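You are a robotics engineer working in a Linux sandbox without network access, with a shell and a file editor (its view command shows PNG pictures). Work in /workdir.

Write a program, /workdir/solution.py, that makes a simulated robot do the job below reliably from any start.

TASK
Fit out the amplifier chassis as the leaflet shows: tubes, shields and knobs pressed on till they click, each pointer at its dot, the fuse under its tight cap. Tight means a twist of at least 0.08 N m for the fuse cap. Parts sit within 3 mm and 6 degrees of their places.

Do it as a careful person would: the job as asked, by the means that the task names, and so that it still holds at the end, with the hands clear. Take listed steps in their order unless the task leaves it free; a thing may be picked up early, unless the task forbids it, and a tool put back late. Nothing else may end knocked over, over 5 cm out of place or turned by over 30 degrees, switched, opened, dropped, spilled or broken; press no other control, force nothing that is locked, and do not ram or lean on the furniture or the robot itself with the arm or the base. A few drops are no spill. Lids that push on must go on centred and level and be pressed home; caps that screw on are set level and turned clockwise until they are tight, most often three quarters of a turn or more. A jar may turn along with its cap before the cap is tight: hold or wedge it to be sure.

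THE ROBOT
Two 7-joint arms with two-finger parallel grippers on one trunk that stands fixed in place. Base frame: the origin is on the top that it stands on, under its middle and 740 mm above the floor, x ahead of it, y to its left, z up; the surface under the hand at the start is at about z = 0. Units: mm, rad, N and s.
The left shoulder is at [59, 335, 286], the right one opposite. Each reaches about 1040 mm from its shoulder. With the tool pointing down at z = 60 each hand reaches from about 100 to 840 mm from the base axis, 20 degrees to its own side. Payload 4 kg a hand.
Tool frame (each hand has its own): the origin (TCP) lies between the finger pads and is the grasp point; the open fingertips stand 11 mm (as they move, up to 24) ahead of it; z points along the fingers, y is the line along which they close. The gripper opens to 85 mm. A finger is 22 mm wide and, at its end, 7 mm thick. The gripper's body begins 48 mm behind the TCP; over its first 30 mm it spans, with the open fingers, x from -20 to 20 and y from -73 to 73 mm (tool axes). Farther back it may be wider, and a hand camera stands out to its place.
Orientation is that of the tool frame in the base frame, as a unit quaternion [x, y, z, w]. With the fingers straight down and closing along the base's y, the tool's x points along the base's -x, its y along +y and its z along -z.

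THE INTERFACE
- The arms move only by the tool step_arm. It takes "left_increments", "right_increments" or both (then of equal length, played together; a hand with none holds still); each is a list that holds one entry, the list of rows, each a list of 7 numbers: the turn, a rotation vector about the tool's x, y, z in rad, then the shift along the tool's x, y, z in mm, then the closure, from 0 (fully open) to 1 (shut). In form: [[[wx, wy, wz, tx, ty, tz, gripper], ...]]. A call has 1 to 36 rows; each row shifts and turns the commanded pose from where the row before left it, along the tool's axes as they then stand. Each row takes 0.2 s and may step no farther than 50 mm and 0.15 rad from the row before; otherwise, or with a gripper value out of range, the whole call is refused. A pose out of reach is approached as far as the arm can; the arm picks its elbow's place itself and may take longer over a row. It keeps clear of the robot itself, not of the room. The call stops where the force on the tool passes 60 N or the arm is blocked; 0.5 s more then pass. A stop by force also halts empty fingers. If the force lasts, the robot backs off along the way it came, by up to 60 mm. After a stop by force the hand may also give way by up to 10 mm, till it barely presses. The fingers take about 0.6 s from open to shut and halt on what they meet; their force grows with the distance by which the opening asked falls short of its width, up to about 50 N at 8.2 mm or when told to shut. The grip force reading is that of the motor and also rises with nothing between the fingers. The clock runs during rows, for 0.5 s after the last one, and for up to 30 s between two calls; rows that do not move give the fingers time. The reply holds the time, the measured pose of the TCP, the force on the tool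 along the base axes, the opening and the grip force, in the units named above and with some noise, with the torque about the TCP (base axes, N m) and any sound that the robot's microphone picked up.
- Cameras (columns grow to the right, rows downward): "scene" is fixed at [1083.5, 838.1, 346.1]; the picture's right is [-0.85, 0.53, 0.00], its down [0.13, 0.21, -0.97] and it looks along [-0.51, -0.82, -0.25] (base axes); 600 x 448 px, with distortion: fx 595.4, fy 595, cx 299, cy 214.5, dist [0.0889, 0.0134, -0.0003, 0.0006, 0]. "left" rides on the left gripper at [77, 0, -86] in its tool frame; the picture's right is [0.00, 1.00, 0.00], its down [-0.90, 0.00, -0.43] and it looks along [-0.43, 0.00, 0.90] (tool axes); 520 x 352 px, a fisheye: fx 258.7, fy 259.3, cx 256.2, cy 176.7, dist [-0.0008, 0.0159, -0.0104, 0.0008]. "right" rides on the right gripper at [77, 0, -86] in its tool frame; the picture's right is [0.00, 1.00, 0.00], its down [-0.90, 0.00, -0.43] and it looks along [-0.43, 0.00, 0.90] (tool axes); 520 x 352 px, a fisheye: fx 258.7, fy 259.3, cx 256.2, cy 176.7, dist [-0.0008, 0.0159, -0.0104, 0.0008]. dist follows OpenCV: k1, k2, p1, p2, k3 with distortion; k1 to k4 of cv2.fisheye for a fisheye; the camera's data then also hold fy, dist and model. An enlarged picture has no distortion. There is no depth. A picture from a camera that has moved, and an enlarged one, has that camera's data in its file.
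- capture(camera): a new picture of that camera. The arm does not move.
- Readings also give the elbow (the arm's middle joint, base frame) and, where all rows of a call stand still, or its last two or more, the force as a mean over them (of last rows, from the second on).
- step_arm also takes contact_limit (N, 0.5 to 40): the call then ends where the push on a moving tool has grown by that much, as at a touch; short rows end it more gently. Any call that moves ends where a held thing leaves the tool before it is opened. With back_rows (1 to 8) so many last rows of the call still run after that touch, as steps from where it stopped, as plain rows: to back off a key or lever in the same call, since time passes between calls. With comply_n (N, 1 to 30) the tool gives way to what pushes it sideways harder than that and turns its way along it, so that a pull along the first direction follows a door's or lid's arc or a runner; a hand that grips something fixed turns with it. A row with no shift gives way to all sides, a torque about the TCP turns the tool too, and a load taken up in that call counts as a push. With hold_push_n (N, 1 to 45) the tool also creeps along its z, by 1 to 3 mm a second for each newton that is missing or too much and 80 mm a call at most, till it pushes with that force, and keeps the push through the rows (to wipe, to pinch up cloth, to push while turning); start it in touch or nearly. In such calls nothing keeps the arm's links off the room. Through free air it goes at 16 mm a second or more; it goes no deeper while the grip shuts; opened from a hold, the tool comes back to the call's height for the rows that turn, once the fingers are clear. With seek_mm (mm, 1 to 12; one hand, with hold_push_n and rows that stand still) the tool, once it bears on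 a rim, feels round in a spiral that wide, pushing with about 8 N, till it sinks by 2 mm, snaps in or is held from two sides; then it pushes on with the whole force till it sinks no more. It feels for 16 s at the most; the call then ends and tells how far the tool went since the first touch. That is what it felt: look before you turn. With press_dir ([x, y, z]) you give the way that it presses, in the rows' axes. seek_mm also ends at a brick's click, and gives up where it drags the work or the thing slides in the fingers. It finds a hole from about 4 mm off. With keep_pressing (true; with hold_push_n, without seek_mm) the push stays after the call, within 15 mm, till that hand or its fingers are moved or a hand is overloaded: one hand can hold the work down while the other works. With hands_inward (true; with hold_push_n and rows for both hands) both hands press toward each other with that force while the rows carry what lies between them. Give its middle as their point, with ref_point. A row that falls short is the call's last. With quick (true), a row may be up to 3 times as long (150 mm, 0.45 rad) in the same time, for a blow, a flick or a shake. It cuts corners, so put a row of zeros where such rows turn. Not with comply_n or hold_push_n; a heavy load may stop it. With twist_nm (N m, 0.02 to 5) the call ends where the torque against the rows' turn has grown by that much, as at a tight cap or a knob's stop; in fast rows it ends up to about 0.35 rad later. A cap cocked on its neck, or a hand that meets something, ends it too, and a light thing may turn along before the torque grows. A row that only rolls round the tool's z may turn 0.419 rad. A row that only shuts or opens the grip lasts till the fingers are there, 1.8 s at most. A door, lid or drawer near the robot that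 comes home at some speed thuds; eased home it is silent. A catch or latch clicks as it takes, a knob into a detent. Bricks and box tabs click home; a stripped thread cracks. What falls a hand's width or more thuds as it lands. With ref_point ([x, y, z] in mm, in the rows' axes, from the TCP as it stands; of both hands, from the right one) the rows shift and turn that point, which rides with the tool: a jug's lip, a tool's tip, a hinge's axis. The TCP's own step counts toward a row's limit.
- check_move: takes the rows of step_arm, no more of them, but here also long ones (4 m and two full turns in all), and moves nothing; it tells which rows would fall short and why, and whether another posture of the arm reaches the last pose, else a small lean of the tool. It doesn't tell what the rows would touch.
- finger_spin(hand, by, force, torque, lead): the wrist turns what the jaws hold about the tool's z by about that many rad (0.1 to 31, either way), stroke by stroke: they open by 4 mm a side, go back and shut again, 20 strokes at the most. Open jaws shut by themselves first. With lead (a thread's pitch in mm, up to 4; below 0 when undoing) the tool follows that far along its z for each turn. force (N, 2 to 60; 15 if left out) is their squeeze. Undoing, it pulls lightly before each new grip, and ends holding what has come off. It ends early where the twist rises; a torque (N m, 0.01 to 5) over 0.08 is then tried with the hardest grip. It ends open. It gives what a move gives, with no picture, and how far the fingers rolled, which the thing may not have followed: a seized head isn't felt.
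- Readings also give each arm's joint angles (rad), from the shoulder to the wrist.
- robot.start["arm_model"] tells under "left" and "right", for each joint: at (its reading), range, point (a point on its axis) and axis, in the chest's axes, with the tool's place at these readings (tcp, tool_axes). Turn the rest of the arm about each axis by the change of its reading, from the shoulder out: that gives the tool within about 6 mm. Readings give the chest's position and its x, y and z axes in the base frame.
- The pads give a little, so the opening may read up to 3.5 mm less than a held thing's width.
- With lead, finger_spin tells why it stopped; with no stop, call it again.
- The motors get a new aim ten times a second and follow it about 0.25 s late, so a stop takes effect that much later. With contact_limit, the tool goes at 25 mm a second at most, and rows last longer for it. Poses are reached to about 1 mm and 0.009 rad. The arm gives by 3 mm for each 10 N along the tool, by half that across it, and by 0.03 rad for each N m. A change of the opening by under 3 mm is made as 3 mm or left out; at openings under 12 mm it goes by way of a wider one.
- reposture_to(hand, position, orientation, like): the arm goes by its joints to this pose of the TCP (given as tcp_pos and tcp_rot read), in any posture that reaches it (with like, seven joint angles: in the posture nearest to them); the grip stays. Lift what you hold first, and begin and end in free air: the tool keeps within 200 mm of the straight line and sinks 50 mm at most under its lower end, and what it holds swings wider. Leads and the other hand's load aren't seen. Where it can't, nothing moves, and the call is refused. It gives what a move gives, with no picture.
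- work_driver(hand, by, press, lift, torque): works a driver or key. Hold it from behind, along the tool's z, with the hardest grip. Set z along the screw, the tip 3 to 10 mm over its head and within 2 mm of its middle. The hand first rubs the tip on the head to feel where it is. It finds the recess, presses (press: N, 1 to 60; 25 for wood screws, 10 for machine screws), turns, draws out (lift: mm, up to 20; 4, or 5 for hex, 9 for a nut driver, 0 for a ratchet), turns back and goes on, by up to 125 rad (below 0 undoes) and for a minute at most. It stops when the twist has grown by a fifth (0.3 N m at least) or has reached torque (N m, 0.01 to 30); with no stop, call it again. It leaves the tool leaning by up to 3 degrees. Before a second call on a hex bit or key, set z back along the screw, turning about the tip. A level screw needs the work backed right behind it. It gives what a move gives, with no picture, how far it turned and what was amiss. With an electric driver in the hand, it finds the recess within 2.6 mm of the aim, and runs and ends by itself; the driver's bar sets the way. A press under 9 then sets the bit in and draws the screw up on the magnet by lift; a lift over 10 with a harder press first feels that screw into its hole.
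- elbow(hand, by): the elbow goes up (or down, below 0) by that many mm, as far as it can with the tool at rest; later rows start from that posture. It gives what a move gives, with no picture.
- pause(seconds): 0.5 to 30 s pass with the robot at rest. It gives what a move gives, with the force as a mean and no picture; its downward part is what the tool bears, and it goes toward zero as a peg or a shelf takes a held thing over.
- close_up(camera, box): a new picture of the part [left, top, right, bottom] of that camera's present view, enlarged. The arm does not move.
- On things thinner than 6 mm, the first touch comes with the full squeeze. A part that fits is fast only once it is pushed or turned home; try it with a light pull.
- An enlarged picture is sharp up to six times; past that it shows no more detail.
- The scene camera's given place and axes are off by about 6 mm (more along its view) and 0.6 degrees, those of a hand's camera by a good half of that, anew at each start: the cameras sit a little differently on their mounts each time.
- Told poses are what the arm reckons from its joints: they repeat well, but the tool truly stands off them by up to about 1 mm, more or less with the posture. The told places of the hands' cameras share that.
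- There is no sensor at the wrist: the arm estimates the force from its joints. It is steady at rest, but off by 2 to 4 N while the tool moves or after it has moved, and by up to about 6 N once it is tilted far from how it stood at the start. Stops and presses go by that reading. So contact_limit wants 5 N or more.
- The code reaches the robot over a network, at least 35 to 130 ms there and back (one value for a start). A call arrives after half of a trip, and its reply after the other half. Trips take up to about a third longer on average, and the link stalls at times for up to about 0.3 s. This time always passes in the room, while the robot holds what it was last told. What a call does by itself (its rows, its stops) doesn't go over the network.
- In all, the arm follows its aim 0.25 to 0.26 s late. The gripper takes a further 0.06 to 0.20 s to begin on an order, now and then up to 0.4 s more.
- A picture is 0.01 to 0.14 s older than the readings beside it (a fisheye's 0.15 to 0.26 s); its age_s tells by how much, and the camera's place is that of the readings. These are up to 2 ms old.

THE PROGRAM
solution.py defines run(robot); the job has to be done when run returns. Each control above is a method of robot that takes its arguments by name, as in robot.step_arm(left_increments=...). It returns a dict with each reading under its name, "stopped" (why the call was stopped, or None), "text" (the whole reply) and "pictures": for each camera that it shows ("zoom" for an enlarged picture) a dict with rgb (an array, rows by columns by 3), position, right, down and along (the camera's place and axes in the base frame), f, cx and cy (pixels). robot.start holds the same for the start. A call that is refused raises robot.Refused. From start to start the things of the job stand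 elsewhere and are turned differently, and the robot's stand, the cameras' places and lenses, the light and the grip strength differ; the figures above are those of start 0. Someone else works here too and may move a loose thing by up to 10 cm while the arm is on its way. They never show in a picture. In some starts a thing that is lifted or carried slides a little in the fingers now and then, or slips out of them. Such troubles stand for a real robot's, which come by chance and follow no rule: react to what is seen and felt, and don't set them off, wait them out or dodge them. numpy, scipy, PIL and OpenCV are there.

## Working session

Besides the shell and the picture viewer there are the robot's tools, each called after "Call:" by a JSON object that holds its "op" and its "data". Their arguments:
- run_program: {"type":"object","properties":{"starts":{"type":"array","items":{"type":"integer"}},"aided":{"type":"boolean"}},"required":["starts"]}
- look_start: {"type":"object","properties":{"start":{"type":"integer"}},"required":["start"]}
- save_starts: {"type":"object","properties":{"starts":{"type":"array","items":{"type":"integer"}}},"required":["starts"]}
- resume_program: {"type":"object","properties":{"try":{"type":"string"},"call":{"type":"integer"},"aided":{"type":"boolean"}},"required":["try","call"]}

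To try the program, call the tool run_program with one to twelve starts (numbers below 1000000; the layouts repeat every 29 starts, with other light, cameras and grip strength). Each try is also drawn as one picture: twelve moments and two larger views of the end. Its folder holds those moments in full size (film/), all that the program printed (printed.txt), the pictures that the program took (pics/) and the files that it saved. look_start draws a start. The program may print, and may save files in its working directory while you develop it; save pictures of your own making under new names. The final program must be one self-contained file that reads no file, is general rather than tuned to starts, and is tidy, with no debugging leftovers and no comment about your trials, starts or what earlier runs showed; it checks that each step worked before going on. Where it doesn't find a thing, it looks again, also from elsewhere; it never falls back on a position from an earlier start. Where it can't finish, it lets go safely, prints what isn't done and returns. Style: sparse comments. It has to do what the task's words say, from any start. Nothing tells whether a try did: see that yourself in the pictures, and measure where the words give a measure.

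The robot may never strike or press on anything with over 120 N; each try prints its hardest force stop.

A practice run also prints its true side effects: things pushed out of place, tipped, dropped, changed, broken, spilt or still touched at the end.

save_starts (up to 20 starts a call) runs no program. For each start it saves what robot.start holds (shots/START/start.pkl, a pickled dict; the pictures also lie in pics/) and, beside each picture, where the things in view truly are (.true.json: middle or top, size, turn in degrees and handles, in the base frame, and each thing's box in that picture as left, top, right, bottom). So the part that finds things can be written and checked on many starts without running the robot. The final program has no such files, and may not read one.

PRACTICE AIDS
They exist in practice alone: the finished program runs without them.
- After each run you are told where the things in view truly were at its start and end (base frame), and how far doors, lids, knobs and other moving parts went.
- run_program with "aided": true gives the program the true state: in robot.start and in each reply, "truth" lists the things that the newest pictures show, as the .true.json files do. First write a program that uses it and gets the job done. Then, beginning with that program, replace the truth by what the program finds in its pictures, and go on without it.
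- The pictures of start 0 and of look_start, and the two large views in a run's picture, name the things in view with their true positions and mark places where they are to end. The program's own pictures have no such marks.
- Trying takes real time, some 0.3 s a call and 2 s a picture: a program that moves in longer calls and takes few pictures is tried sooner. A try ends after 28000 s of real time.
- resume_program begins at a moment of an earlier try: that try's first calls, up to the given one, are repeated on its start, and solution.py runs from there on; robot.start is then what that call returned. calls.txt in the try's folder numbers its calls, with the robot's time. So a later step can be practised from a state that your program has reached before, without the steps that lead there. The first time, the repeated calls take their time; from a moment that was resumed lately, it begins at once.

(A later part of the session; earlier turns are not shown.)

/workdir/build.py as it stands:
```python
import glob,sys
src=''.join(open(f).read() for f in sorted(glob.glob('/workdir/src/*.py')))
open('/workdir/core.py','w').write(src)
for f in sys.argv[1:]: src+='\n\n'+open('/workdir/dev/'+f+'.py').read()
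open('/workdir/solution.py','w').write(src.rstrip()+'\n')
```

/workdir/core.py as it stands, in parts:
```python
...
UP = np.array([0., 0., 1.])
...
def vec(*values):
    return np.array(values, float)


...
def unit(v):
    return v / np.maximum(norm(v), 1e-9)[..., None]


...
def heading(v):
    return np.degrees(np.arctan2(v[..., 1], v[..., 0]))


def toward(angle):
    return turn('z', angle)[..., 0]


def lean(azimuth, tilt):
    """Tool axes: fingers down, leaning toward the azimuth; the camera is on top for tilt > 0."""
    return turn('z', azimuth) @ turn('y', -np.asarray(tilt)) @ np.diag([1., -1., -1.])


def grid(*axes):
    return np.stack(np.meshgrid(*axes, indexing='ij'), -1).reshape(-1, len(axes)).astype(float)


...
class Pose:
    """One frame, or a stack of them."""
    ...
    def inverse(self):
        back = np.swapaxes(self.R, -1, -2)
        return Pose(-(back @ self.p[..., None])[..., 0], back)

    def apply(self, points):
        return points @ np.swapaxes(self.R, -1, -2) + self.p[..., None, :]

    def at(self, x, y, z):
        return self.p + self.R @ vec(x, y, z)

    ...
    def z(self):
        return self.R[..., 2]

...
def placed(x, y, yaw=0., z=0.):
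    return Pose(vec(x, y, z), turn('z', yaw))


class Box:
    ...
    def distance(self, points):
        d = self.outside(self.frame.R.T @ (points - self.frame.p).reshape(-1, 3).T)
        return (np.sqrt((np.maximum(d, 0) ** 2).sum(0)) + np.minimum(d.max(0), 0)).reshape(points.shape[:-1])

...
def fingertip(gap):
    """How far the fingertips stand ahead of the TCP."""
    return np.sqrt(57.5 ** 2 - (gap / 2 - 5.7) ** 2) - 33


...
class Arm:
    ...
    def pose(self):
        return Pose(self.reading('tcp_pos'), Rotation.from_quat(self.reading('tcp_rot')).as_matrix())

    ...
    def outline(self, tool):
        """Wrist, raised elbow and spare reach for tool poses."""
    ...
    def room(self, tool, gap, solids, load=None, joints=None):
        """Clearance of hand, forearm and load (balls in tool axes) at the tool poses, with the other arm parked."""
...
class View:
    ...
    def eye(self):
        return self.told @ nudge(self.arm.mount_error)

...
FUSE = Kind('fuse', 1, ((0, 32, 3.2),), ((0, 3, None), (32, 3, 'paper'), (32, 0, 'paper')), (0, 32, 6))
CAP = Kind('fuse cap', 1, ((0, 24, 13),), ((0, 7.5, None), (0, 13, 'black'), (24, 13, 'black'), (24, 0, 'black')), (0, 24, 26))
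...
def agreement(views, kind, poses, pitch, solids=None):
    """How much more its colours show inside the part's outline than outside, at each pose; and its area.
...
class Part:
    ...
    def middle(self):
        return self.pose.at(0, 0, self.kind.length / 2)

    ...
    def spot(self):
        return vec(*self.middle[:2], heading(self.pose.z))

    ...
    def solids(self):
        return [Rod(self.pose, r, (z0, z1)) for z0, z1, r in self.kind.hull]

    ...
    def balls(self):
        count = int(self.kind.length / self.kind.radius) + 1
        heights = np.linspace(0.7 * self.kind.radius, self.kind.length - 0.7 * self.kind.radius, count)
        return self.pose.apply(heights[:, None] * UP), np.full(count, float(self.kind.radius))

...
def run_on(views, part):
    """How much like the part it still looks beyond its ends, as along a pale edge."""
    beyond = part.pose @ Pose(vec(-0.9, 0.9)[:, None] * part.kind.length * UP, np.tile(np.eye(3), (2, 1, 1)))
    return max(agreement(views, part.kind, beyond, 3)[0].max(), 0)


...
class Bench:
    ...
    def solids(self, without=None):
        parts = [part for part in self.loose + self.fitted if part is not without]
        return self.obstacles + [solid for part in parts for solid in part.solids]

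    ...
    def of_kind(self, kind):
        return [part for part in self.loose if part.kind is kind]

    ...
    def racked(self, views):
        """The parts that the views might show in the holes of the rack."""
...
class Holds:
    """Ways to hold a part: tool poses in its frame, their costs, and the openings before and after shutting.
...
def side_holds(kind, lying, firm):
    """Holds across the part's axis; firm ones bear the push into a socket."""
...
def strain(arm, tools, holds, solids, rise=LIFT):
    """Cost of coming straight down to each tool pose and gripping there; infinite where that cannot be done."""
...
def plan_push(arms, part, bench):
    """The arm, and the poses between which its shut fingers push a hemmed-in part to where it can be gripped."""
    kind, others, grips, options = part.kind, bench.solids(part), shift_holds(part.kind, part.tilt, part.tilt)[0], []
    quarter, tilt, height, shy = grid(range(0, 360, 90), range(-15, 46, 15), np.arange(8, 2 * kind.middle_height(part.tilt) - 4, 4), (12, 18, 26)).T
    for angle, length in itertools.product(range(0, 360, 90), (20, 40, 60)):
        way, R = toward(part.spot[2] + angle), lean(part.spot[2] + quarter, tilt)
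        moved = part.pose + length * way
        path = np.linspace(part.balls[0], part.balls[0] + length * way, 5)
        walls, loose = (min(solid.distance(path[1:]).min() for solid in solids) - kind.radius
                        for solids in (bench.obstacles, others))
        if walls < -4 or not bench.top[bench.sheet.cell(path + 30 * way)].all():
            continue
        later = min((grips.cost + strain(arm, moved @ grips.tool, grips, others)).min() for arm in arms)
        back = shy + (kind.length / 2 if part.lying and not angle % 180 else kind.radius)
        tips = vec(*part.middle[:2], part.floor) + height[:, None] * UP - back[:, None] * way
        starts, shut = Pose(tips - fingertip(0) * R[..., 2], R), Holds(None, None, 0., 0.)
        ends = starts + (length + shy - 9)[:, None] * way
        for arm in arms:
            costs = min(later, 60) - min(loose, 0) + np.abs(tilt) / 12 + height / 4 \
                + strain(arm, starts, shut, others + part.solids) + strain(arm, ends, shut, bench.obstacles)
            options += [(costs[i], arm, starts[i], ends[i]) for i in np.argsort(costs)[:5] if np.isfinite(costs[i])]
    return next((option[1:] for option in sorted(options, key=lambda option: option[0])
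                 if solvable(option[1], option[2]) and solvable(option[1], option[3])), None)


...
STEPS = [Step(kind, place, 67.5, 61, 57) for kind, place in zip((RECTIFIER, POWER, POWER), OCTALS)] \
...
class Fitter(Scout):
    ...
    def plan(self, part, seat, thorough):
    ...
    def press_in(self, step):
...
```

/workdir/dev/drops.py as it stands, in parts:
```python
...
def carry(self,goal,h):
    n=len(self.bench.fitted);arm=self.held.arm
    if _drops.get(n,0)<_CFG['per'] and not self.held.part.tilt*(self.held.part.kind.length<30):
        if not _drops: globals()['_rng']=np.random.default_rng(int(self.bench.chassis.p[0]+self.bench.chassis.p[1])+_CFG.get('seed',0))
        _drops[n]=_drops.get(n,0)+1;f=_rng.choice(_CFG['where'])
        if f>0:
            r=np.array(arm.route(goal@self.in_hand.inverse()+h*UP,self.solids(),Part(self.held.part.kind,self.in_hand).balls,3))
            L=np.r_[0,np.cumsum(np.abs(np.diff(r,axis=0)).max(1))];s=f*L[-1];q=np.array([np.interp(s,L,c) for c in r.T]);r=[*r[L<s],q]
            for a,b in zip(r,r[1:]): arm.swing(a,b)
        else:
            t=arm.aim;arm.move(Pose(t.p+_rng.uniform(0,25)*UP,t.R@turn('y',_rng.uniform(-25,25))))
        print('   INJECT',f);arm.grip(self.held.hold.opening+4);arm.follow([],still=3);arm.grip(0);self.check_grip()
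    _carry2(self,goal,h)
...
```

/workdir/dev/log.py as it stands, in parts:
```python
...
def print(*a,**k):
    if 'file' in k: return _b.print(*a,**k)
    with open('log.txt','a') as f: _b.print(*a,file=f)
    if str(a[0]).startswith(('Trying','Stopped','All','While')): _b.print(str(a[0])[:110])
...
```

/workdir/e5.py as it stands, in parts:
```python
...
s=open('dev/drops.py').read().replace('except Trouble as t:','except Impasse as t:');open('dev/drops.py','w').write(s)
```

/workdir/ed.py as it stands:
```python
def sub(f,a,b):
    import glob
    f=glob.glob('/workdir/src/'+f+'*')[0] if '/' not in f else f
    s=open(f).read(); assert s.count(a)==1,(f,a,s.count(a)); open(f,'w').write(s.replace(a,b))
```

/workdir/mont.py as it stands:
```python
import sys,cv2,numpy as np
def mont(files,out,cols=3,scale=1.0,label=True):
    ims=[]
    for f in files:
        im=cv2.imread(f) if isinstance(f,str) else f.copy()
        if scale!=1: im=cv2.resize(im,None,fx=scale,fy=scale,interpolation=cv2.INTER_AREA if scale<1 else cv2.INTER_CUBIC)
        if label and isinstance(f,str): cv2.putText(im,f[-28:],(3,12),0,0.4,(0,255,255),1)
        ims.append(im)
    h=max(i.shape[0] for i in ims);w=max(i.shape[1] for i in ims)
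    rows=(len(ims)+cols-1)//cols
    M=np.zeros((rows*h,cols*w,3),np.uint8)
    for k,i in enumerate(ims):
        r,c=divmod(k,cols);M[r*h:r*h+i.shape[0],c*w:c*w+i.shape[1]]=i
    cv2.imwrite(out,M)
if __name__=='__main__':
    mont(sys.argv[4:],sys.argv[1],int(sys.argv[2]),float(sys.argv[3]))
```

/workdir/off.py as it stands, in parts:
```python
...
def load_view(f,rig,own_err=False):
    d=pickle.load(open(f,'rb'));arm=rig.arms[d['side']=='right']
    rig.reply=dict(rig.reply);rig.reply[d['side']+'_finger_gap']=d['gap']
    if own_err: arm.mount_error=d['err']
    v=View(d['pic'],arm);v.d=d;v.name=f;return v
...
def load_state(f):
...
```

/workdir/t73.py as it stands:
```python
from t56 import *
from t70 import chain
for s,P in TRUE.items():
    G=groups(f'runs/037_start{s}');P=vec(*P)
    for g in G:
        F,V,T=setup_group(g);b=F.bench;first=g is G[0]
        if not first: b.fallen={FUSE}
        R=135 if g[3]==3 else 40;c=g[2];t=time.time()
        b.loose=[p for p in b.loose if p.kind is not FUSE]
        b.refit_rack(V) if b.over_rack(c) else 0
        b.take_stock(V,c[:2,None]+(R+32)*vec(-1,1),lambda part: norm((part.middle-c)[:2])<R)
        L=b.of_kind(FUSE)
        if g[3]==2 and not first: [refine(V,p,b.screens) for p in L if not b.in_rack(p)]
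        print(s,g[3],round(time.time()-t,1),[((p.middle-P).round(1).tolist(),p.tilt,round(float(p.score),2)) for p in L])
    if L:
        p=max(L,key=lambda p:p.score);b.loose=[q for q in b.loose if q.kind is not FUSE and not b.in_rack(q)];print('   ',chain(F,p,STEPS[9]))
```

```bash
cd /workdir && cat > e10.py <<'E'
from ed import sub
sub('50','''        found = [replace(part, score=part.score - run_on(views, part)) if part.kind is FUSE and part.lying else part for part in found]
''','''        found = [replace(part, score=part.score - doubt(views, part)) if part.kind is FUSE else part for part in found]
''')
sub('45','''def run_on(views, part):
    """How much like the part it still looks beyond its ends, as along a pale edge."""
    beyond = part.pose @ Pose(vec(-0.9, 0.9)[:, None] * part.kind.length * UP, np.tile(np.eye(3), (2, 1, 1)))
    return max(agreement(views, part.kind, beyond, 3)[0].max(), 0)
''','''def doubt(views, fuse):
    """What to take off a stray fuse's score: pale edges look much like it, but they run on past its ends."""
    beyond = fuse.pose @ Pose(vec(-29, 29)[:, None] * UP, np.tile(np.eye(3), (2, 1, 1)))
    return 0.2 + fuse.lying * max(agreement(views, FUSE, beyond, 3)[0].max(), 0)
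''')
sub('80','''            self.press_in(step)
        if step.kind is CAP:
''','''            self.press_in(step)
        if step.kind is FUSE:
            self.bench.loose = [part for part in self.bench.loose if part.kind is not FUSE]
        if step.kind is CAP:
''')
E
python3 e10.py; python3 build.py hooks log; export OMP_NUM_THREADS=1 OPENBLAS_NUM_THREADS=1; python3 t73.py | grep -v "^  "; cat > t78.py <<'E'
from t53 import *
# score of the racked fuse, paper vs before, in all logged surveys
from t64 import sweeps
for d in sorted(glob.glob('runs/029_*')+glob.glob('runs/03[018]_*')):
    S=sorted(glob.glob(d+'/s[0-9]*.pkl'));F=load_state(S[0]);b=F.bench;old=[round(float(p.score),2) for p in b.of_kind(FUSE)]
    n=F.d['n'];V=[load_view(f,F.rig) for f in sorted(glob.glob(d+'/v*.pkl'))[:n]];V=[v for v in V if v.d['tag']=='sweep' and v.lens.get('model')!='fisheye']
    print(d[5:],old,round(float(b.racked(V)[-1].score),2),end=' | ')
E
python3 t78.py
```

```text
1 2 0.4 [([-6.9, 15.1, -1.0], 0, 0.79)]
1 3 2.9 [([0.5, -1.7, 0.2], 90, 0.57)]
1 2 0.7 [([0.5, -0.8, 0.2], 90, 0.61)]
2 2 0.3 [([13.9, -2.9, -1.0], 0, 0.73)]
2 3 2.6 [([0.3, -0.1, 0.2], 90, 0.65)]
2 2 0.8 [([-0.1, -0.4, 0.2], 90, 0.56)]
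6 2 0.5 [([59.0, -109.4, -49.0], 0, 0.68)]
6 3 7.0 []
6 2 1.0 [([0.5, 0.1, -1.0], 0, 0.49)]
13 2 0.3 [([3.7, -4.0, -1.0], 0, 0.72)]
13 3 4.4 [([-0.5, 0.4, 0.2], 90, 0.58)]
13 2 0.5 [([0.2, 0.4, 0.2], 90, 0.51)]
21 2 0.4 [([15.1, -41.8, -14.0], 0, 0.64)]
21 3 2.8 []
21 2 0.7 [([0.6, 0.7, 0.0], 0, 0.44)]
27 2 0.2 [([-2.4, 21.3, -1.0], 0, 0.8)]
27 3 4.6 [([-0.3, 1.5, 0.2], 90, 0.58)]
27 2 0.6 [([-0.2, 0.9, 0.2], 90, 0.55)]
029_start10 [0.59] 0.62 | 029_start11 [0.71] 0.73 | 029_start12 [0.64] 0.67 | 029_start3 [0.56] 0.6 | 029_start4 [0.52] 0.55 | 029_start6 [0.76] 0.78 | 029_start7 [0.52] 0.54 | 029_start8 [0.71] 0.73 | 030_start13 [0.64] 0.66 | 030_start14 [0.56] 0.57 | 030_start15 [0.71] 0.77 | 030_start16 [0.59] 0.62 | 030_start17 [0.48] 0.5 | 030_start18 [0.62] 0.65 | 030_start19 [0.7] 0.73 | 030_start20 [0.72] 0.74 | 031_start21 [0.54] 0.57 | 031_start22 [0.63] 0.65 | 031_start23 [0.63] 0.65 | 031_start24 [0.66] 0.68 | 031_start25 [0.67] 0.7 | 031_start26 [0.6] 0.63 | 031_start27 [0.77] 0.84 | 031_start28 [0.66] 0.7 | 038_start294 [0.59] 0.62 | 038_start297 [0.41] 0.42 | 038_start305 [0.73] 0.75 | 038_start315 [0.7] 0.72 | 
```

```bash
cd /workdir && sed -i "s/if _drops.get(n,0)<_CFG\['per'\] and/if n in _CFG.get('at',range(99)) and _drops.get(n,0)<_CFG['per'] and/" dev/drops.py && echo "dict(steps=list(range(15)),per=1,at=[9,11,12,14],where=[0,0,0,0,.3],rounds=14,tighten=True,seed=1)" > dev/drops.txt && python3 build.py hooks log drops && rm -rf /tmp/src_043 && cp -r src /tmp/src_043
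```

```text
(no output)
```

Call:
{"op": "run_program", "data": {"starts": [294,305], "aided": true}}

```text
start 294: the program ran to its end; ended at 2205 s after 1176 calls; force stops 0; side effects: none; picture: runs/043_start294/film.png
truly, at the start (base frame, mm): amplifier chassis middle [700.0, 70.0, 58.0], turned 90.0 degrees; cartridge fuse middle [772.0, -206.0, 22.0], turned 90.0 degrees; rectifier tube middle [665.0, -235.0, 48.0], turned 90.0 degrees; power tube middle [669.0, -369.0, 16.0], turned -13.0 degrees; power tube middle [608.0, -169.0, 16.0], turned 18.0 degrees; preamp tube middle [730.0, -293.0, 41.0], turned 90.0 degrees; preamp tube middle [730.0, -235.0, 41.0], turned 90.0 degrees; preamp tube middle [703.0, -138.0, 11.0], turned 93.0 degrees; tube shield middle [749.0, 295.0, 15.0], turned -62.0 degrees; tube shield middle [572.0, 348.0, 32.0], turned 98.0 degrees; tube shield middle [530.0, 451.0, 32.0], turned 55.0 degrees; fuse cap middle [819.0, 324.0, 12.0], turned 71.0 degrees; red pointer knob middle [695.0, 379.0, 9.0], turned 114.0 degrees; black pointer knob middle [830.0, 274.0, 9.0], turned 82.0 degrees; black pointer knob middle [753.0, 370.0, 9.0], turned -163.0 degrees; cream pointer knob middle [647.0, 295.0, 9.0], turned -117.0 degrees
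truly, at the end (base frame, mm): amplifier chassis middle [700.0, 70.0, 58.0], turned 90.0 degrees; rectifier tube middle [644.0, 10.0, 95.0], turned 140.0 degrees; power tube middle [644.0, 70.0, 101.0], turned 61.0 degrees; power tube middle [644.0, 130.0, 101.0], turned 99.0 degrees; preamp tube middle [702.0, 40.0, 86.0], turned 40.0 degrees; preamp tube middle [702.0, 100.0, 86.0], turned 69.0 degrees; preamp tube middle [702.0, 160.0, 86.0], turned 119.0 degrees; tube shield middle [702.0, 160.0, 89.0], turned 144.0 degrees; tube shield middle [702.0, 40.0, 89.0], turned 19.0 degrees; tube shield middle [702.0, 100.0, 89.0], turned -35.0 degrees; fuse cap middle [712.0, -55.0, 81.0], turned 25.0 degrees; red pointer knob middle [758.0, -20.0, 67.0], turned 90.0 degrees; black pointer knob middle [758.0, 40.0, 67.0], turned 90.0 degrees; black pointer knob middle [758.0, 100.0, 67.0], turned 91.0 degrees; cream pointer knob middle [758.0, 160.0, 67.0], turned 90.0 degrees; pickup leaflet middle [474.0, -430.0, 133.0], turned -90.0 degrees
Trying again: the fuse slipped out.
Trying again: the fuse slipped out.
Trying again: the red knob slipped out.
Trying again: the black knob slipped out.
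Trying again: the cream knob slipped out.
All parts are fitted.

start 305: the program ran to its end; ended at 2097 s after 1209 calls; force stops 0; side effects: none; picture: runs/043_start305/film.png
truly, at the start (base frame, mm): amplifier chassis middle [587.0, 476.0, 58.0], turned 88.0 degrees; cartridge fuse middle [695.0, 208.0, 22.0], turned 94.0 degrees; rectifier tube middle [512.0, 132.0, 16.0], turned -89.0 degrees; power tube middle [595.0, 114.0, 54.0], turned 94.0 degrees; power tube middle [433.0, 252.0, 16.0], turned -29.0 degrees; preamp tube middle [586.0, 20.0, 11.0], turned 75.0 degrees; preamp tube middle [656.0, 176.0, 41.0], turned 94.0 degrees; preamp tube middle [651.0, 234.0, 41.0], turned 94.0 degrees; tube shield middle [642.0, 746.0, 32.0], turned 87.0 degrees; tube shield middle [525.0, 790.0, 32.0], turned 97.0 degrees; tube shield middle [395.0, 831.0, 15.0], turned -16.0 degrees; fuse cap middle [711.0, 794.0, 12.0], turned -65.0 degrees; red pointer knob middle [516.0, 722.0, 9.0], turned 136.0 degrees; black pointer knob middle [713.0, 714.0, 9.0], turned 45.0 degrees; black pointer knob middle [607.0, 809.0, 9.0], turned 100.0 degrees; cream pointer knob middle [573.0, 721.0, 9.0], turned -32.0 degrees
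truly, at the end (base frame, mm): amplifier chassis middle [587.0, 476.0, 58.0], turned 88.0 degrees; rectifier tube middle [529.0, 418.0, 95.0], turned 116.0 degrees; power tube middle [531.0, 478.0, 101.0], turned 138.0 degrees; power tube middle [533.0, 538.0, 101.0], turned 77.0 degrees; tube shield middle [590.0, 506.0, 89.0], turned 45.0 degrees; tube shield middle [588.0, 446.0, 89.0], turned 63.0 degrees; tube shield middle [592.0, 566.0, 89.0], turned -84.0 degrees; fuse cap middle [595.0, 351.0, 81.0], turned -116.0 degrees; red pointer knob middle [618.0, 542.0, 64.0], turned 115.0 degrees; black pointer knob middle [644.0, 444.0, 67.0], turned 89.0 degrees; black pointer knob middle [646.0, 504.0, 67.0], turned 88.0 degrees; cream pointer knob middle [648.0, 564.0, 67.0], turned 88.0 degrees; amplifier leaflet middle [362.0, 549.0, 133.0], turned 88.0 degrees; splash cymbal middle [155.0, 490.0, 54.0], turned -90.0 degrees; magnet block middle [215.0, -555.0, 8.0], turned -90.0 degrees; teal tape mailer tuck flap middle [378.0, -410.0, 2.0], turned to -0.0 degrees (shut 90.0, open 0.0)
truly, parts that move: teal tape mailer tuck flap turns from 90 (shut) to 0 (open) degrees: -0 at the start, -0 to -0 on the way, -0 at the end
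Trying again: the fuse slipped out.
Trying again: the red knob slipped out.
Trying again: no red knob could be taken.
Trying again: no red knob could be taken.
Trying again: no red knob could be taken.
Trying again: no red knob could be taken.
Trying again: a red knob is not where it was.
Stopped step
Trying again: the black knob slipped out.
Trying again: the black knob has been moved.
Trying again: a black knob is not where it was.
Trying again: the cream knob slipped out.
All parts are fitted.
```

```bash
cd /workdir; export OMP_NUM_THREADS=1 OPENBLAS_NUM_THREADS=1; for s in 294 305; do sed -n '/== fuse call/,$p' runs/043_start$s/log.txt | grep -v "stroke\|release off\|\[held\]" | cut -c1-190; echo; done
```

```text
== fuse call 523 cpu 93
  531 fuse right seat [ 772. -207.   22.] 0 cost 16 score 0.64
   [pick] fuse [0.2 1.  0. ] tilt 0 / 0.0 yaw 0 
   INJECT 0.0
Trying again: the fuse slipped out.
   DROP 543 fuse from [ 772. -207.   22.] at [ 766. -206.   91.] seats True
   dropped now [([784.0, -205.0, 23.0], 90)] seen [([783.0, -207.0, 23.0], 90, 0.5)]
  561 fuse right shift to [384. 345.] [ 783. -206.   23.] 90 cost 52 score 0.57
   [pick] fuse [ 0.8  0.8 -0.2] tilt 90 / 90.0 yaw 0 
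  591 fuse left seat [393. 361.   3.] 90 cost 27 score 0.52
   [pick] fuse [ 0.   0.5 -0.2] tilt 90 / 90.0 yaw 0 
  call 599 ['stopped in row 6 (left hand): the held thing left the tool; the comman']
Trying again: the fuse slipped out.
   DROP 600 fuse from [393. 361.   3.] at [393. 361.  53.] seats True
   dropped now [([396.0, 361.0, 3.0], 90)] seen [([398.0, 362.0, 3.0], 90, 0.48)]
  617 fuse right seat [397. 361.   3.] 90 cost 31 score 0.5
   [pick] fuse [-1.  -0.1 -0.2] tilt 90 / 90.0 yaw 0 
== fuse cap call 644 cpu 115
  652 fuse cap left seat [818. 323.  12.] 0 cost 13 score 0.75
   [pick] fuse cap [0.5 1.2 0. ] tilt 0 / 0.0 yaw 0 
  call 668 ['the left tool went since the first touch: [-1.5, 1.1, -4.0]']
   SEEK 668 5 True
  call 715 ['stopped in row 5 (right hand): the torque grew by the amount asked; th']
  call 775 ['stopped in row 14 (right hand): the torque grew by the amount asked; t']
  call 785 ['stopped in row 2 (right hand): the torque grew by the amount asked; th']
  call 790 ['stopped in row 3 (right hand): the torque grew by the amount asked; th']
  call 800 ['stopped in row 2 (right hand): the torque grew by the amount asked; th']
== red knob call 802 cpu 117
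  810 red knob left seat [696. 379.  10.] 0 cost 15 score 0.86
   [pick] red knob [-0.5 -0.3 -0.5] tilt 0 / 0.0 yaw 0 
   INJECT 0.0
Trying again: the red knob slipped out.
   DROP 822 red knob from [696. 379.  10.] at [699. 380.  68.] seats True
   dropped now [([722.0, 343.0, 12.0], 96)] seen [([722.0, 343.0, 12.0], 90, 0.76)]
  840 red knob left shift to [680. 431.] [722. 343.  12.] 90 cost 46 score 0.71
   [pick] red knob [-0.2  0.1 -0.2] tilt 96 / 96.0 yaw -164 !!
  867 red knob left seat [680. 430.   9.] 0 cost 14 score 0.8
   [pick] red knob [-0.5 -0.  -0.5] tilt 0 / 0.0 yaw 0 
== black knob call 893 cpu 124
  899 black knob left seat [754. 369.   9.] 0 cost 15 score 0.77
   [pick] black knob [-0.7  0.6 -0.5] tilt 0 / 0.0 yaw 0 
   INJECT 0.0
Trying again: the black knob slipped out.
   DROP 913 black knob from [754. 369.   9.] at [754. 372.  78.] seats True
   dropped now [([830.0, 274.0, 9.0], 0), ([758.0, 310.0, 9.0], 180)] seen [([829.0, 275.0, 10.0], 0, 0.68), ([758.0, 310.0, 10.0], 180, 0.65)]
  931 black knob left seat [830. 275.  10.] 0 cost 19 score 0.7
   [pick] black knob [ 0.1 -0.5 -0.5] tilt 0 / 0.0 yaw 0 
== black knob call 958 cpu 128
  965 black knob left shift to [654. 374.] [758. 310.  10.] 180 cost 60 score 0.64
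   [pick] black knob [ 0.1  0.5 -0.5] tilt 180 / 180.0 yaw 87 !!
  996 black knob left shift to [632. 359.] [654. 383.  12.] 90 cost 28 score 0.47
   [pick] black knob [-0.5  0.5 -0.2] tilt 96 / 96.0 yaw -1 
  1030 black knob left seat [630. 360.  10.] 0 cost 13 score 0.65
   [pick] black knob [-0.5  1.  -0.5] tilt 0 / 0.0 yaw 0 
== cream knob call 1054 cpu 136
  1061 cream knob left shift to [656. 335.] [647. 295.  10.] 0 cost 24 score 0.85
   [pick] cream knob [ 0.1 -0.  -0.5] tilt 0 / 0.0 yaw 0 
   INJECT 0.0
Trying again: the cream knob slipped out.
   DROP 1073 cream knob from [647. 295.  10.] at [646. 290.  65.] seats False
   dropped now [([645.0, 274.0, 9.0], 180)] seen [([645.0, 274.0, 10.0], 180, 0.76)]
  1090 cream knob left shift to [582. 302.] [645. 273.  10.] 180 cost 60 score 0.76
   [pick] cream knob [-0.2  0.6 -0.5] tilt 180 / 180.0 yaw 14 !!
  1121 cream knob left shift to [584. 311.] [580. 312.  12.] 90 cost 28 score 0.63
   [pick] cream knob [-0.5  0.5 -0.2] tilt 96 / 96.0 yaw -14 !!
  1149 cream knob left seat [581. 314.  10.] 0 cost 13 score 0.74
   [pick] cream knob [ 0.   0.5 -0.5] tilt 0 / 0.0 yaw 1 
All parts are fitted.

== fuse call 429 cpu 76
  436 fuse left seat [695. 209.  22.] 0 cost 14 score 0.7
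   [pick] fuse [-0.  -0.6  0. ] tilt 0 / 0.0 yaw 0 
   INJECT 0.3
Trying again: the fuse slipped out.
   DROP 450 fuse from [695. 209.  22.] at [674. 256.  87.] seats True
   SEARCH 462 74
   dropped now [([674.0, 255.0, 36.0], 0)] seen [([612.0, 565.0, 70.0], 0, 0.47), ([674.0, 257.0, 36.0], 0, 0.49)]
  509 fuse left seat [674. 256.  36.] 0 cost 12 score 0.39
   [pick] fuse [ 0.5 -0.6  0. ] tilt 0 / 0.0 yaw 0 
== fuse cap call 526 cpu 132
  532 fuse cap left seat [710. 796.  12.] 0 cost 14 score 0.77
   [pick] fuse cap [ 1.5 -1.6  0. ] tilt 0 / 0.0 yaw 0 
  call 551 ['the left tool went since the first touch: [0.6, -5.2, 0.0]']
   SEEK 553 5 False
  call 557 ['the left tool went since the first touch: [-0.3, 0.2, -0.1]']
   SEEK 557 7 True
  call 647 ['stopped in row 3 (left hand): the torque grew by the amount asked; the']
  call 654 ['stopped in row 3 (left hand): the torque grew by the amount asked; the']
  call 660 ['stopped in row 3 (left hand): the torque grew by the amount asked; the']
== red knob call 663 cpu 134
  670 red knob left seat [516. 722.  10.] 0 cost 11 score 0.89
   [pick] red knob [ 0.5 -0.1 -0.5] tilt 0 / 0.0 yaw 0 
   INJECT 0.3
  call 680 ['heard: thud']
Trying again: the red knob slipped out.
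   DROP 682 red knob from [516. 722.  10.] at [625. 548. 294.] seats True
   dropped now [([618.0, 542.0, 64.0], 0)] seen [([618.0, 542.0, 64.0], 0, 0.69)]
   SEARCH 698 108
Trying again: no red knob could be taken.
   SEARCH 744 128
Trying again: no red knob could be taken.
   SEARCH 790 148
Trying again: no red knob could be taken.
   SEARCH 836 168
Trying again: no red knob could be taken.
   not confirmed red knob [636. 377.  66.] 0.47 view 190 []
Trying again: a red knob is not where it was.
Stopped step 11 no red knob is to be had
== black knob call 903 cpu 211
  909 black knob left seat [606. 809.   9.] 0 cost 12 score 0.76
   [pick] black knob [ 0.5 -0.1 -0.5] tilt 0 / 0.0 yaw 0 
   INJECT 0.0
Trying again: the black knob slipped out.
   DROP 925 black knob from [606. 809.   9.] at [609. 811.  81.] seats True
   dropped now [([713.0, 714.0, 9.0], 0), ([601.0, 802.0, 9.0], 180)] seen [([601.0, 803.0, 10.0], 180, 0.63), ([712.0, 715.0, 9.0], 0, 0.68)]
  944 black knob left seat [712. 715.  10.] 0 cost 18 score 0.7
   [pick] black knob [38.5 71.4 -0.5] tilt 0 / 0.0 yaw -6 !!
Trying again: the black knob has been moved.
   not confirmed black knob [712. 715.  10.] 0.7 view 206 []
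Trying again: a black knob is not where it was.
  972 black knob left seat [750. 787.   9.] 0 cost 19 score 0.67
   [pick] black knob [ 1.  -1.1 -0.5] tilt 0 / 0.0 yaw -1 
== black knob call 998 cpu 218
  1005 black knob left shift to [383. 843.] [601. 803.  10.] 180 cost 67 score 0.65
   [pick] black knob [ 0.2 -0.5 -0.5] tilt 180 / 180.0 yaw 53 !!
  1032 black knob left shift to [397. 811.] [392. 839.  12.] 90 cost 56 score 0.53
   [pick] black knob [ 1.5 -0.7 -0.2] tilt 96 / 96.0 yaw 169 !!
  1061 black knob left shift to [392. 843.] [392. 820.  12.] 90 cost 33 score 0.53
   [pick] black knob [ 0.5 -0.2 -0.2] tilt 96 / 96.0 yaw 168 !!
  1091 black knob left seat [392. 844.  10.] 0 cost 12 score 0.68
   [pick] black knob [ 1.  -0.7 -0.5] tilt 0 / 0.0 yaw 0 
== cream knob call 1121 cpu 233
  1128 cream knob left seat [572. 722.  10.] 0 cost 14 score 0.83
   [pick] cream knob [ 0.7 -1.  -0.5] tilt 0 / 0.0 yaw 0 
   INJECT 0.0
Trying again: the cream knob slipped out.
   DROP 1141 cream knob from [572. 722.  10.] at [574. 729.  74.] seats True
   dropped now [([582.0, 779.0, 12.0], 96)] seen [([581.0, 780.0, 12.0], 90, 0.62)]
  1159 cream knob left shift to [512. 843.] [581. 780.  12.] 90 cost 34 score 0.63
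   [pick] cream knob [ 1.  -0.9 -0.2] tilt 96 / 96.0 yaw 164 !!
  1185 cream knob left seat [512. 844.  10.] 0 cost 12 score 0.74
   [pick] cream knob [ 1.5 -1.2 -0.5] tilt 0 / 0.0 yaw -1 
All parts are fitted.
```

```bash
cd /workdir && export OMP_NUM_THREADS=1 OPENBLAS_NUM_THREADS=1; ls runs/043_start305/s0*.pkl | tr '\n' ' '; cat > t79.py <<'E'
from off import *
F=load_state('runs/043_start305/s0689.pkl' if os.path.exists('runs/043_start305/s0689.pkl') else [f for f in sorted(glob.glob('runs/043_start305/s0*.pkl')) if f[-8:-4]>'0680'][0]);b=F.bench
for p in b.loose: print(p.kind.name,p.middle,p.tilt,round(p.score,2),round(p.pose.yaw))
step=STEPS[len(b.fitted)];seat=b.chassis@placed(*step.place,180,step.seated)
part=b.of_kind(RED)[0];arm=F.arms[0];solids=b.solids(part)
print(F.plan(part,seat,True),plan_push(F.arms,part,b))
h=side_holds(RED,False,False);T=part.pose@h.tool
r=arm.room(T,h.opening,solids);o=np.argsort(-r)[:12]
print(np.c_[r[o],heading(T.z[o]),np.degrees(np.arccos(-T.z[o,2])),T.R[o,2,0],T.p[o,2],arm.outline(T[o])[2],strain(arm,T[o],h,solids)])
for gap in (36,32,30,28): print(gap,np.sort(arm.room(T,gap,solids))[-3:])
print(b.chassis.inverse().apply(part.middle[None]))
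E
python3 t79.py; python3 t59.py 2>&1 | tail -3; cat t59.py
```

```text
runs/043_start305/s0068.pkl runs/043_start305/s0103.pkl runs/043_start305/s0131.pkl runs/043_start305/s0160.pkl runs/043_start305/s0197.pkl runs/043_start305/s0230.pkl runs/043_start305/s0262.pkl runs/043_start305/s0295.pkl runs/043_start305/s0333.pkl runs/043_start305/s0364.pkl runs/043_start305/s0392.pkl runs/043_start305/s0429.pkl runs/043_start305/s0503.pkl runs/043_start305/s0526.pkl runs/043_start305/s0663.pkl runs/043_start305/s0692.pkl runs/043_start305/s0738.pkl runs/043_start305/s0784.pkl runs/043_start305/s0830.pkl runs/043_start305/s0876.pkl runs/043_start305/s0897.pkl runs/043_start305/s0903.pkl runs/043_start305/s0938.pkl runs/043_start305/s0950.pkl runs/043_start305/s0966.pkl runs/043_start305/s0998.pkl red knob [617.98 542.03  63.5 ] 0 0.69 0
cream knob [572.  722.6   9.5] 0 0.81 48
black knob [712.  716.6   9.5] 0 0.67 144
black knob [606.  808.6   9.5] 0 0.66 180
None None
[[  -2.71  157.5    40.     -0.64   76.    -75.63     inf]
 [  -2.71  157.5    40.     -0.64   78.    -76.35     inf]
 [  -2.71  157.5    40.      0.64   78.    -76.35     inf]
 [  -2.71  157.5    40.      0.64   76.    -75.63     inf]
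 [  -2.71  157.5    40.      0.64   82.    -77.79     inf]
 [  -2.71  157.5    40.      0.64   80.    -77.07     inf]
 [  -2.71  157.5    40.     -0.64   82.    -77.79     inf]
 [  -2.71  157.5    40.     -0.64   80.    -77.07     inf]
 [  -2.77  157.5    50.     -0.77   78.   -105.7      inf]
 [  -2.77  157.5    50.     -0.77   76.   -105.05     inf]
 [  -2.77  157.5    50.      0.77   78.   -105.7      inf]
 [  -2.77  157.5    50.      0.77   76.   -105.05     inf]]
36 [-2.71 -2.71 -2.71]
32 [-2.39 -2.39 -2.39]
30 [-2.9 -2.9 -2.9]
28 [-3.36 -3.36 -3.36]
[[27.61 66.29 63.5 ]]
from off import *
import re
ims=[]
for d in sorted(glob.glob('runs/0[23]*_start*')):
    fs=sorted(glob.glob(d+'/film/*.png'))
    if len(fs)<12 or int(fs[0].split('_')[-1][:-5])>0 or int(fs[-1].split('_')[-1][:-5])<500: continue
    a,b=[cv2.cvtColor(cv2.imread(f),cv2.COLOR_BGR2GRAY)[:,52:-52] for f in (fs[0],fs[-1])]
    im=np.dstack([a,a,b]).copy();cv2.putText(im,d[5:],(5,25),0,.9,(0,255,255),2);ims.append(im)
mont(ims,'v/m.png',5,0.55)
```

```bash
cd /workdir && export OMP_NUM_THREADS=1 OPENBLAS_NUM_THREADS=1; cat > t80.py <<'E'
from off import *
import time
F=load_state('runs/043_start305/s0692.pkl');b=F.bench
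part=b.of_kind(RED)[0];arm=F.arms[0];others=b.solids(part);kind=RED
quarter, tilt, height, shy = grid(range(0, 360, 30), range(-45, 46, 15), (8,12), (6,12, 18, 26)).T
for angle in range(0,360,30):
  for length in (20,40,60):
    way,R=toward(angle),lean(quarter,tilt)
    path=np.linspace(part.balls[0], part.balls[0] + length * way, 5)
    walls=min(s.distance(path[1:]).min() for s in others)-kind.radius
    if walls<-4: continue
    tips=vec(*part.middle[:2],part.floor)+height[:,None]*UP-(shy+14)[:,None]*way
    starts,shut=Pose(tips-fingertip(0)*R[...,2],R),Holds(None,None,0.,0.);ends=starts+(length+shy-9)[:,None]*way
    c=strain(arm,starts,shut,others+part.solids)+strain(arm,ends,shut,others)
    print(angle,length,round(walls),np.isfinite(c).sum(),[(quarter[i],tilt[i],height[i],shy[i]) for i in np.argsort(c)[:1] if np.isfinite(c[i])])
E
python3 t80.py
```

```text
(no output)
```

```bash
cd /workdir && export OMP_NUM_THREADS=1 OPENBLAS_NUM_THREADS=1; sed -i 's/path\[1:\]).min/path[1:]+5*UP).min/' t80.py; python3 t80.py
```

```text
0 20 0 0 []
0 40 0 0 []
0 60 0 0 []
30 20 0 0 []
60 20 0 0 []
60 40 -3 0 []
60 60 -3 0 []
90 20 -2 18 [(np.float64(0.0), np.float64(-15.0), np.float64(12.0), np.float64(26.0))]
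90 40 -2 20 [(np.float64(330.0), np.float64(-15.0), np.float64(8.0), np.float64(18.0))]
90 60 -2 20 [(np.float64(0.0), np.float64(-15.0), np.float64(8.0), np.float64(26.0))]
180 20 -4 8 [(np.float64(0.0), np.float64(-15.0), np.float64(12.0), np.float64(18.0))]
210 20 -1 0 []
240 20 -3 2 [(np.float64(0.0), np.float64(-15.0), np.float64(12.0), np.float64(12.0))]
270 20 0 12 [(np.float64(0.0), np.float64(-15.0), np.float64(12.0), np.float64(26.0))]
270 40 0 12 [(np.float64(0.0), np.float64(-15.0), np.float64(12.0), np.float64(26.0))]
270 60 0 20 [(np.float64(0.0), np.float64(-15.0), np.float64(8.0), np.float64(26.0))]
300 20 0 0 []
330 20 0 0 []
330 40 0 0 []
330 60 0 0 []
```

```bash
cd /workdir && cat > e11.py <<'E'
from ed import sub
sub('60','''    for angle, length in itertools.product(range(0, 360, 90), (20, 40, 60)):
        way, R = toward(part.spot[2] + angle), lean(part.spot[2] + quarter, tilt)
''','''    along = part.spot[2] if part.lying else bench.chassis.yaw
    for angle, length in itertools.product(range(0, 360, 90), (20, 40, 60)):
        way, R = toward(along + angle), lean(along + quarter, tilt)
''')
sub('60','np.linspace(part.balls[0], part.balls[0] + length * way, 5)','np.linspace(part.balls[0], part.balls[0] + length * way, 5) + 5 * kind.short * UP')
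E
python3 e11.py; python3 build.py hooks log; cat > t81.py <<'E'
from off import *
F=load_state('runs/043_start305/s0692.pkl');b=F.bench
part=b.of_kind(RED)[0];step=STEPS[11];seat=b.chassis@placed(*step.place,180,step.seated)
for _ in range(3):
    pl=F.plan(part,seat,True)
    if pl: print('plan',pl.seats,pl.cost);break
    pu=plan_push(F.arms,part,b)
    if not pu: print('none');break
    a,s,e=pu;way=unit(e.p-s.p);tip=e.at(0,0,fingertip(0));print('push',s.p,e.p,s.z)
    d=(tip-part.middle)@way+14+9;part.pose=part.pose+d*way;print(b.chassis.inverse().apply(part.middle[None]))
E
export OMP_NUM_THREADS=1 OPENBLAS_NUM_THREADS=1; python3 t81.py; cat > t59.py <<'E'
from off import *
import sys
ims=[]
for d in sys.argv[1:]:
    fs=sorted(glob.glob(d+'/film/*.png'))
    a,b=[cv2.cvtColor(cv2.imread(f),cv2.COLOR_BGR2GRAY)[:,52:-52] for f in (fs[0],fs[-1])]
    im=np.dstack([a,a,b]).copy();cv2.putText(im,d[5:],(5,25),0,.9,(0,255,255),2);ims.append(im)
mont(ims,'v/m.png',min(len(ims),3),0.8)
E
python3 t59.py runs/043_*; python3 t63.py runs/043_* 2>&1 | tail -12 | cut -c1-200
```

```text
push [623.29 509.85  89.39] [625.36 578.82  89.39] [-0.26  0.01 -0.97]
[[ 27.61 126.29  63.5 ]]
plan True 15.873848473361308
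025_start9/m 361 l +1.4 of 3.3 gap 30 dq 0.0 0.1 -0.2 -0.2 -0.4 0.4 -0.1 | q6 -0.4 0.0 z 178.0 170.0 arc/ends 2 3
031_start25/ 772 r +1.4 of 7.3 gap 32 dq -1.0 0.7 0.0 0.1 -0.9 0.1 1.8 | q6 1.8 1.9 z 620.0 93.0 arc/ends 47 60
031_start25/ 313 r +1.3 of 7.0 gap 32 dq -1.0 0.7 -0.1 0.0 -0.8 0.1 1.7 | q6 1.8 1.9 z 610.0 106.0 arc/ends 40 55
025_start9/m 146 l +1.3 of 6.7 gap 28 dq -1.2 0.1 -0.0 0.0 -0.9 0.8 -1.5 | q6 0.9 1.7 z 181.0 320.0 arc/ends 27 49
031_start25/ 388 r +1.3 of 7.5 gap 32 dq 1.1 0.3 -0.0 -0.2 0.8 -0.3 -1.9 | q6 1.9 1.6 z 262.0 220.0 arc/ends 30 48
031_start25/ 200 r +1.3 of 7.5 gap 32 dq 1.1 0.3 -0.0 -0.2 1.0 -0.3 -1.9 | q6 1.9 1.6 z 261.0 244.0 arc/ends 34 52
031_start25/ 702 r +1.3 of 7.2 gap 32 dq -1.1 0.6 -0.1 0.3 -0.8 0.0 1.8 | q6 1.8 1.8 z 610.0 102.0 arc/ends 46 59
031_start25/ 597 r +1.2 of 6.9 gap 32 dq 1.1 -0.3 0.1 -0.3 0.8 -0.1 -1.7 | q6 1.9 1.8 z 168.0 507.0 arc/ends 39 56
031_start25/ 1011 r +1.2 of 6.9 gap 32 dq -1.0 0.8 0.0 0.1 -0.9 0.2 1.7 | q6 1.7 1.9 z 650.0 84.0 arc/ends 49 63
031_start25/ 466 r +1.2 of 6.9 gap 33 dq 1.1 -0.5 0.0 -0.3 0.9 -0.1 -1.7 | q6 1.9 1.8 z 168.0 620.0 arc/ends 44 59
031_start25/ 536 r +1.2 of 6.9 gap 32 dq 1.1 -0.5 0.0 -0.3 0.9 -0.1 -1.7 | q6 1.9 1.8 z 168.0 620.0 arc/ends 44 59
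-----
```

View /workdir/v/m.png

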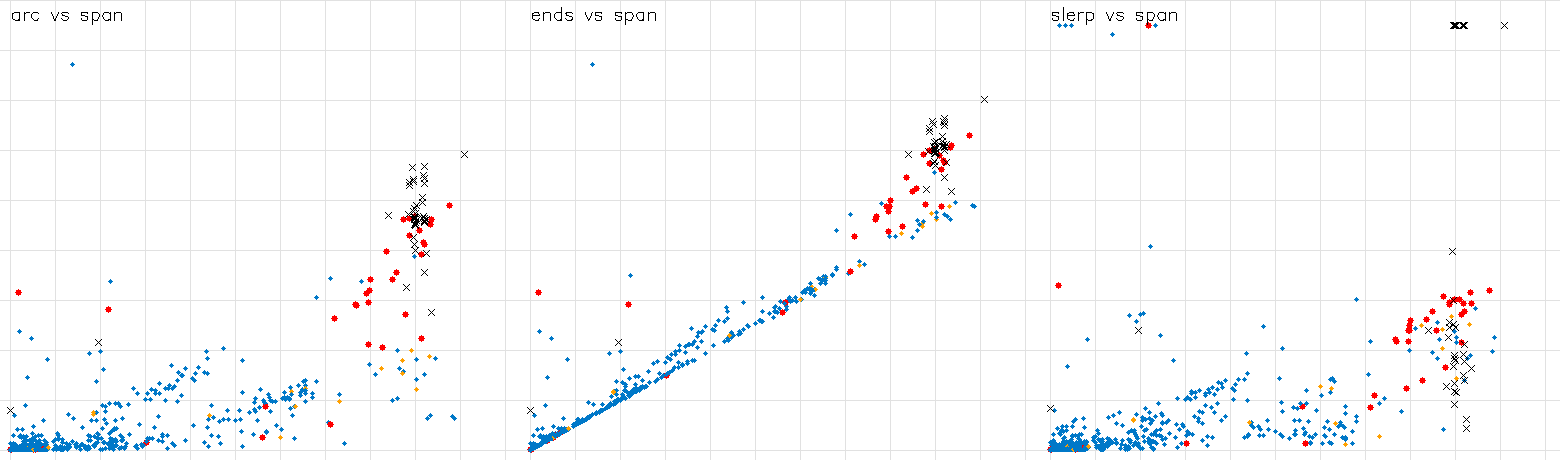

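```bash
cd /workdir && export OMP_NUM_THREADS=1 OPENBLAS_NUM_THREADS=1; python3 t63.py 2>&1 | grep -c "^043"; python3 t63.py 2>&1 | grep "^043" | head -5 | cut -c1-200; grep -n "glob" t63.py | head -3; grep -c REFUSED runs/043_*/log.txt; python3 t59.py runs/043_*
```

```text
0
5:for f in glob.glob('runs/0[23]*_start*/moves.txt'):
runs/043_start294/log.txt:0
runs/043_start305/log.txt:0
```

View /workdir/v/m.png

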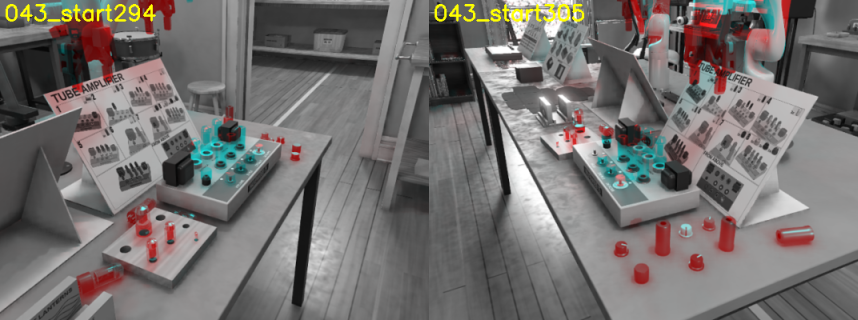

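```bash
cd /workdir && export OMP_NUM_THREADS=1 OPENBLAS_NUM_THREADS=1; sed -i "s#runs/0\[23\]\*_start#runs/0[234]*_start#" t63.py; python3 t63.py 2>&1 | grep "^043" | head -8 | cut -c1-200; echo; grep -c repo runs/043_*/moves.txt; grep -n "Trying\|!!\|SEEK\|stopped" runs/043_*/log.txt | grep -v "torque\|INJECT" | head -30 | cut -c1-200
```

```text
runs/043_start294/moves.txt:301
runs/043_start305/moves.txt:299
runs/043_start294/log.txt:53:   SEEK 458 5 True
runs/043_start294/log.txt:68:Trying again: the fuse slipped out.
runs/043_start294/log.txt:77:  call 599 ['stopped in row 6 (left hand): the held thing left the tool; the comman']
runs/043_start294/log.txt:78:Trying again: the fuse slipped out.
runs/043_start294/log.txt:83:   [held] fuse [-0.2 -0.2  0.9] tilt 179 / 0.2 yaw 0 !!
runs/043_start294/log.txt:90:   SEEK 668 5 True
runs/043_start294/log.txt:117:Trying again: the red knob slipped out.
runs/043_start294/log.txt:121:   [pick] red knob [-0.2  0.1 -0.2] tilt 96 / 96.0 yaw -164 !!
runs/043_start294/log.txt:122:   [held] red knob [-0.6 -0.6 -0.7] tilt 0 / 0.1 yaw -67 !!
runs/043_start294/log.txt:132:Trying again: the black knob slipped out.
runs/043_start294/log.txt:141:   [pick] black knob [ 0.1  0.5 -0.5] tilt 180 / 180.0 yaw 87 !!
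runs/043_start294/log.txt:142:   [held] black knob [-0.   0.1  0. ] tilt 96 / 95.9 yaw 91 !!
runs/043_start294/log.txt:146:   [held] black knob [-0.4 -0.1 -0.6] tilt 1 / 0.3 yaw -157 !!
runs/043_start294/log.txt:156:Trying again: the cream knob slipped out.
runs/043_start294/log.txt:160:   [pick] cream knob [-0.2  0.6 -0.5] tilt 180 / 180.0 yaw 14 !!
runs/043_start294/log.txt:161:   [held] cream knob [0.3 0.1 0.1] tilt 96 / 96.1 yaw 36 !!
runs/043_start294/log.txt:164:   [pick] cream knob [-0.5  0.5 -0.2] tilt 96 / 96.0 yaw -14 !!
runs/043_start294/log.txt:165:   [held] cream knob [ 0.1  0.4 -0.7] tilt 0 / 0.1 yaw -113 !!
runs/043_start305/log.txt:54:   SEEK 421 5 True
runs/043_start305/log.txt:60:Trying again: the fuse slipped out.
runs/043_start305/log.txt:73:   SEEK 553 5 False
runs/043_start305/log.txt:75:   SEEK 557 7 True
runs/043_start305/log.txt:100:Trying again: the red knob slipped out.
runs/043_start305/log.txt:104:Trying again: no red knob could be taken.
runs/043_start305/log.txt:106:Trying again: no red knob could be taken.
runs/043_start305/log.txt:108:Trying again: no red knob could be taken.
runs/043_start305/log.txt:110:Trying again: no red knob could be taken.
runs/043_start305/log.txt:112:Trying again: a red knob is not where it was.
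runs/043_start305/log.txt:118:Trying again: the black knob slipped out.
runs/043_start305/log.txt:122:   [pick] black knob [38.5 71.4 -0.5] tilt 0 / 0.0 yaw -6 !!
```

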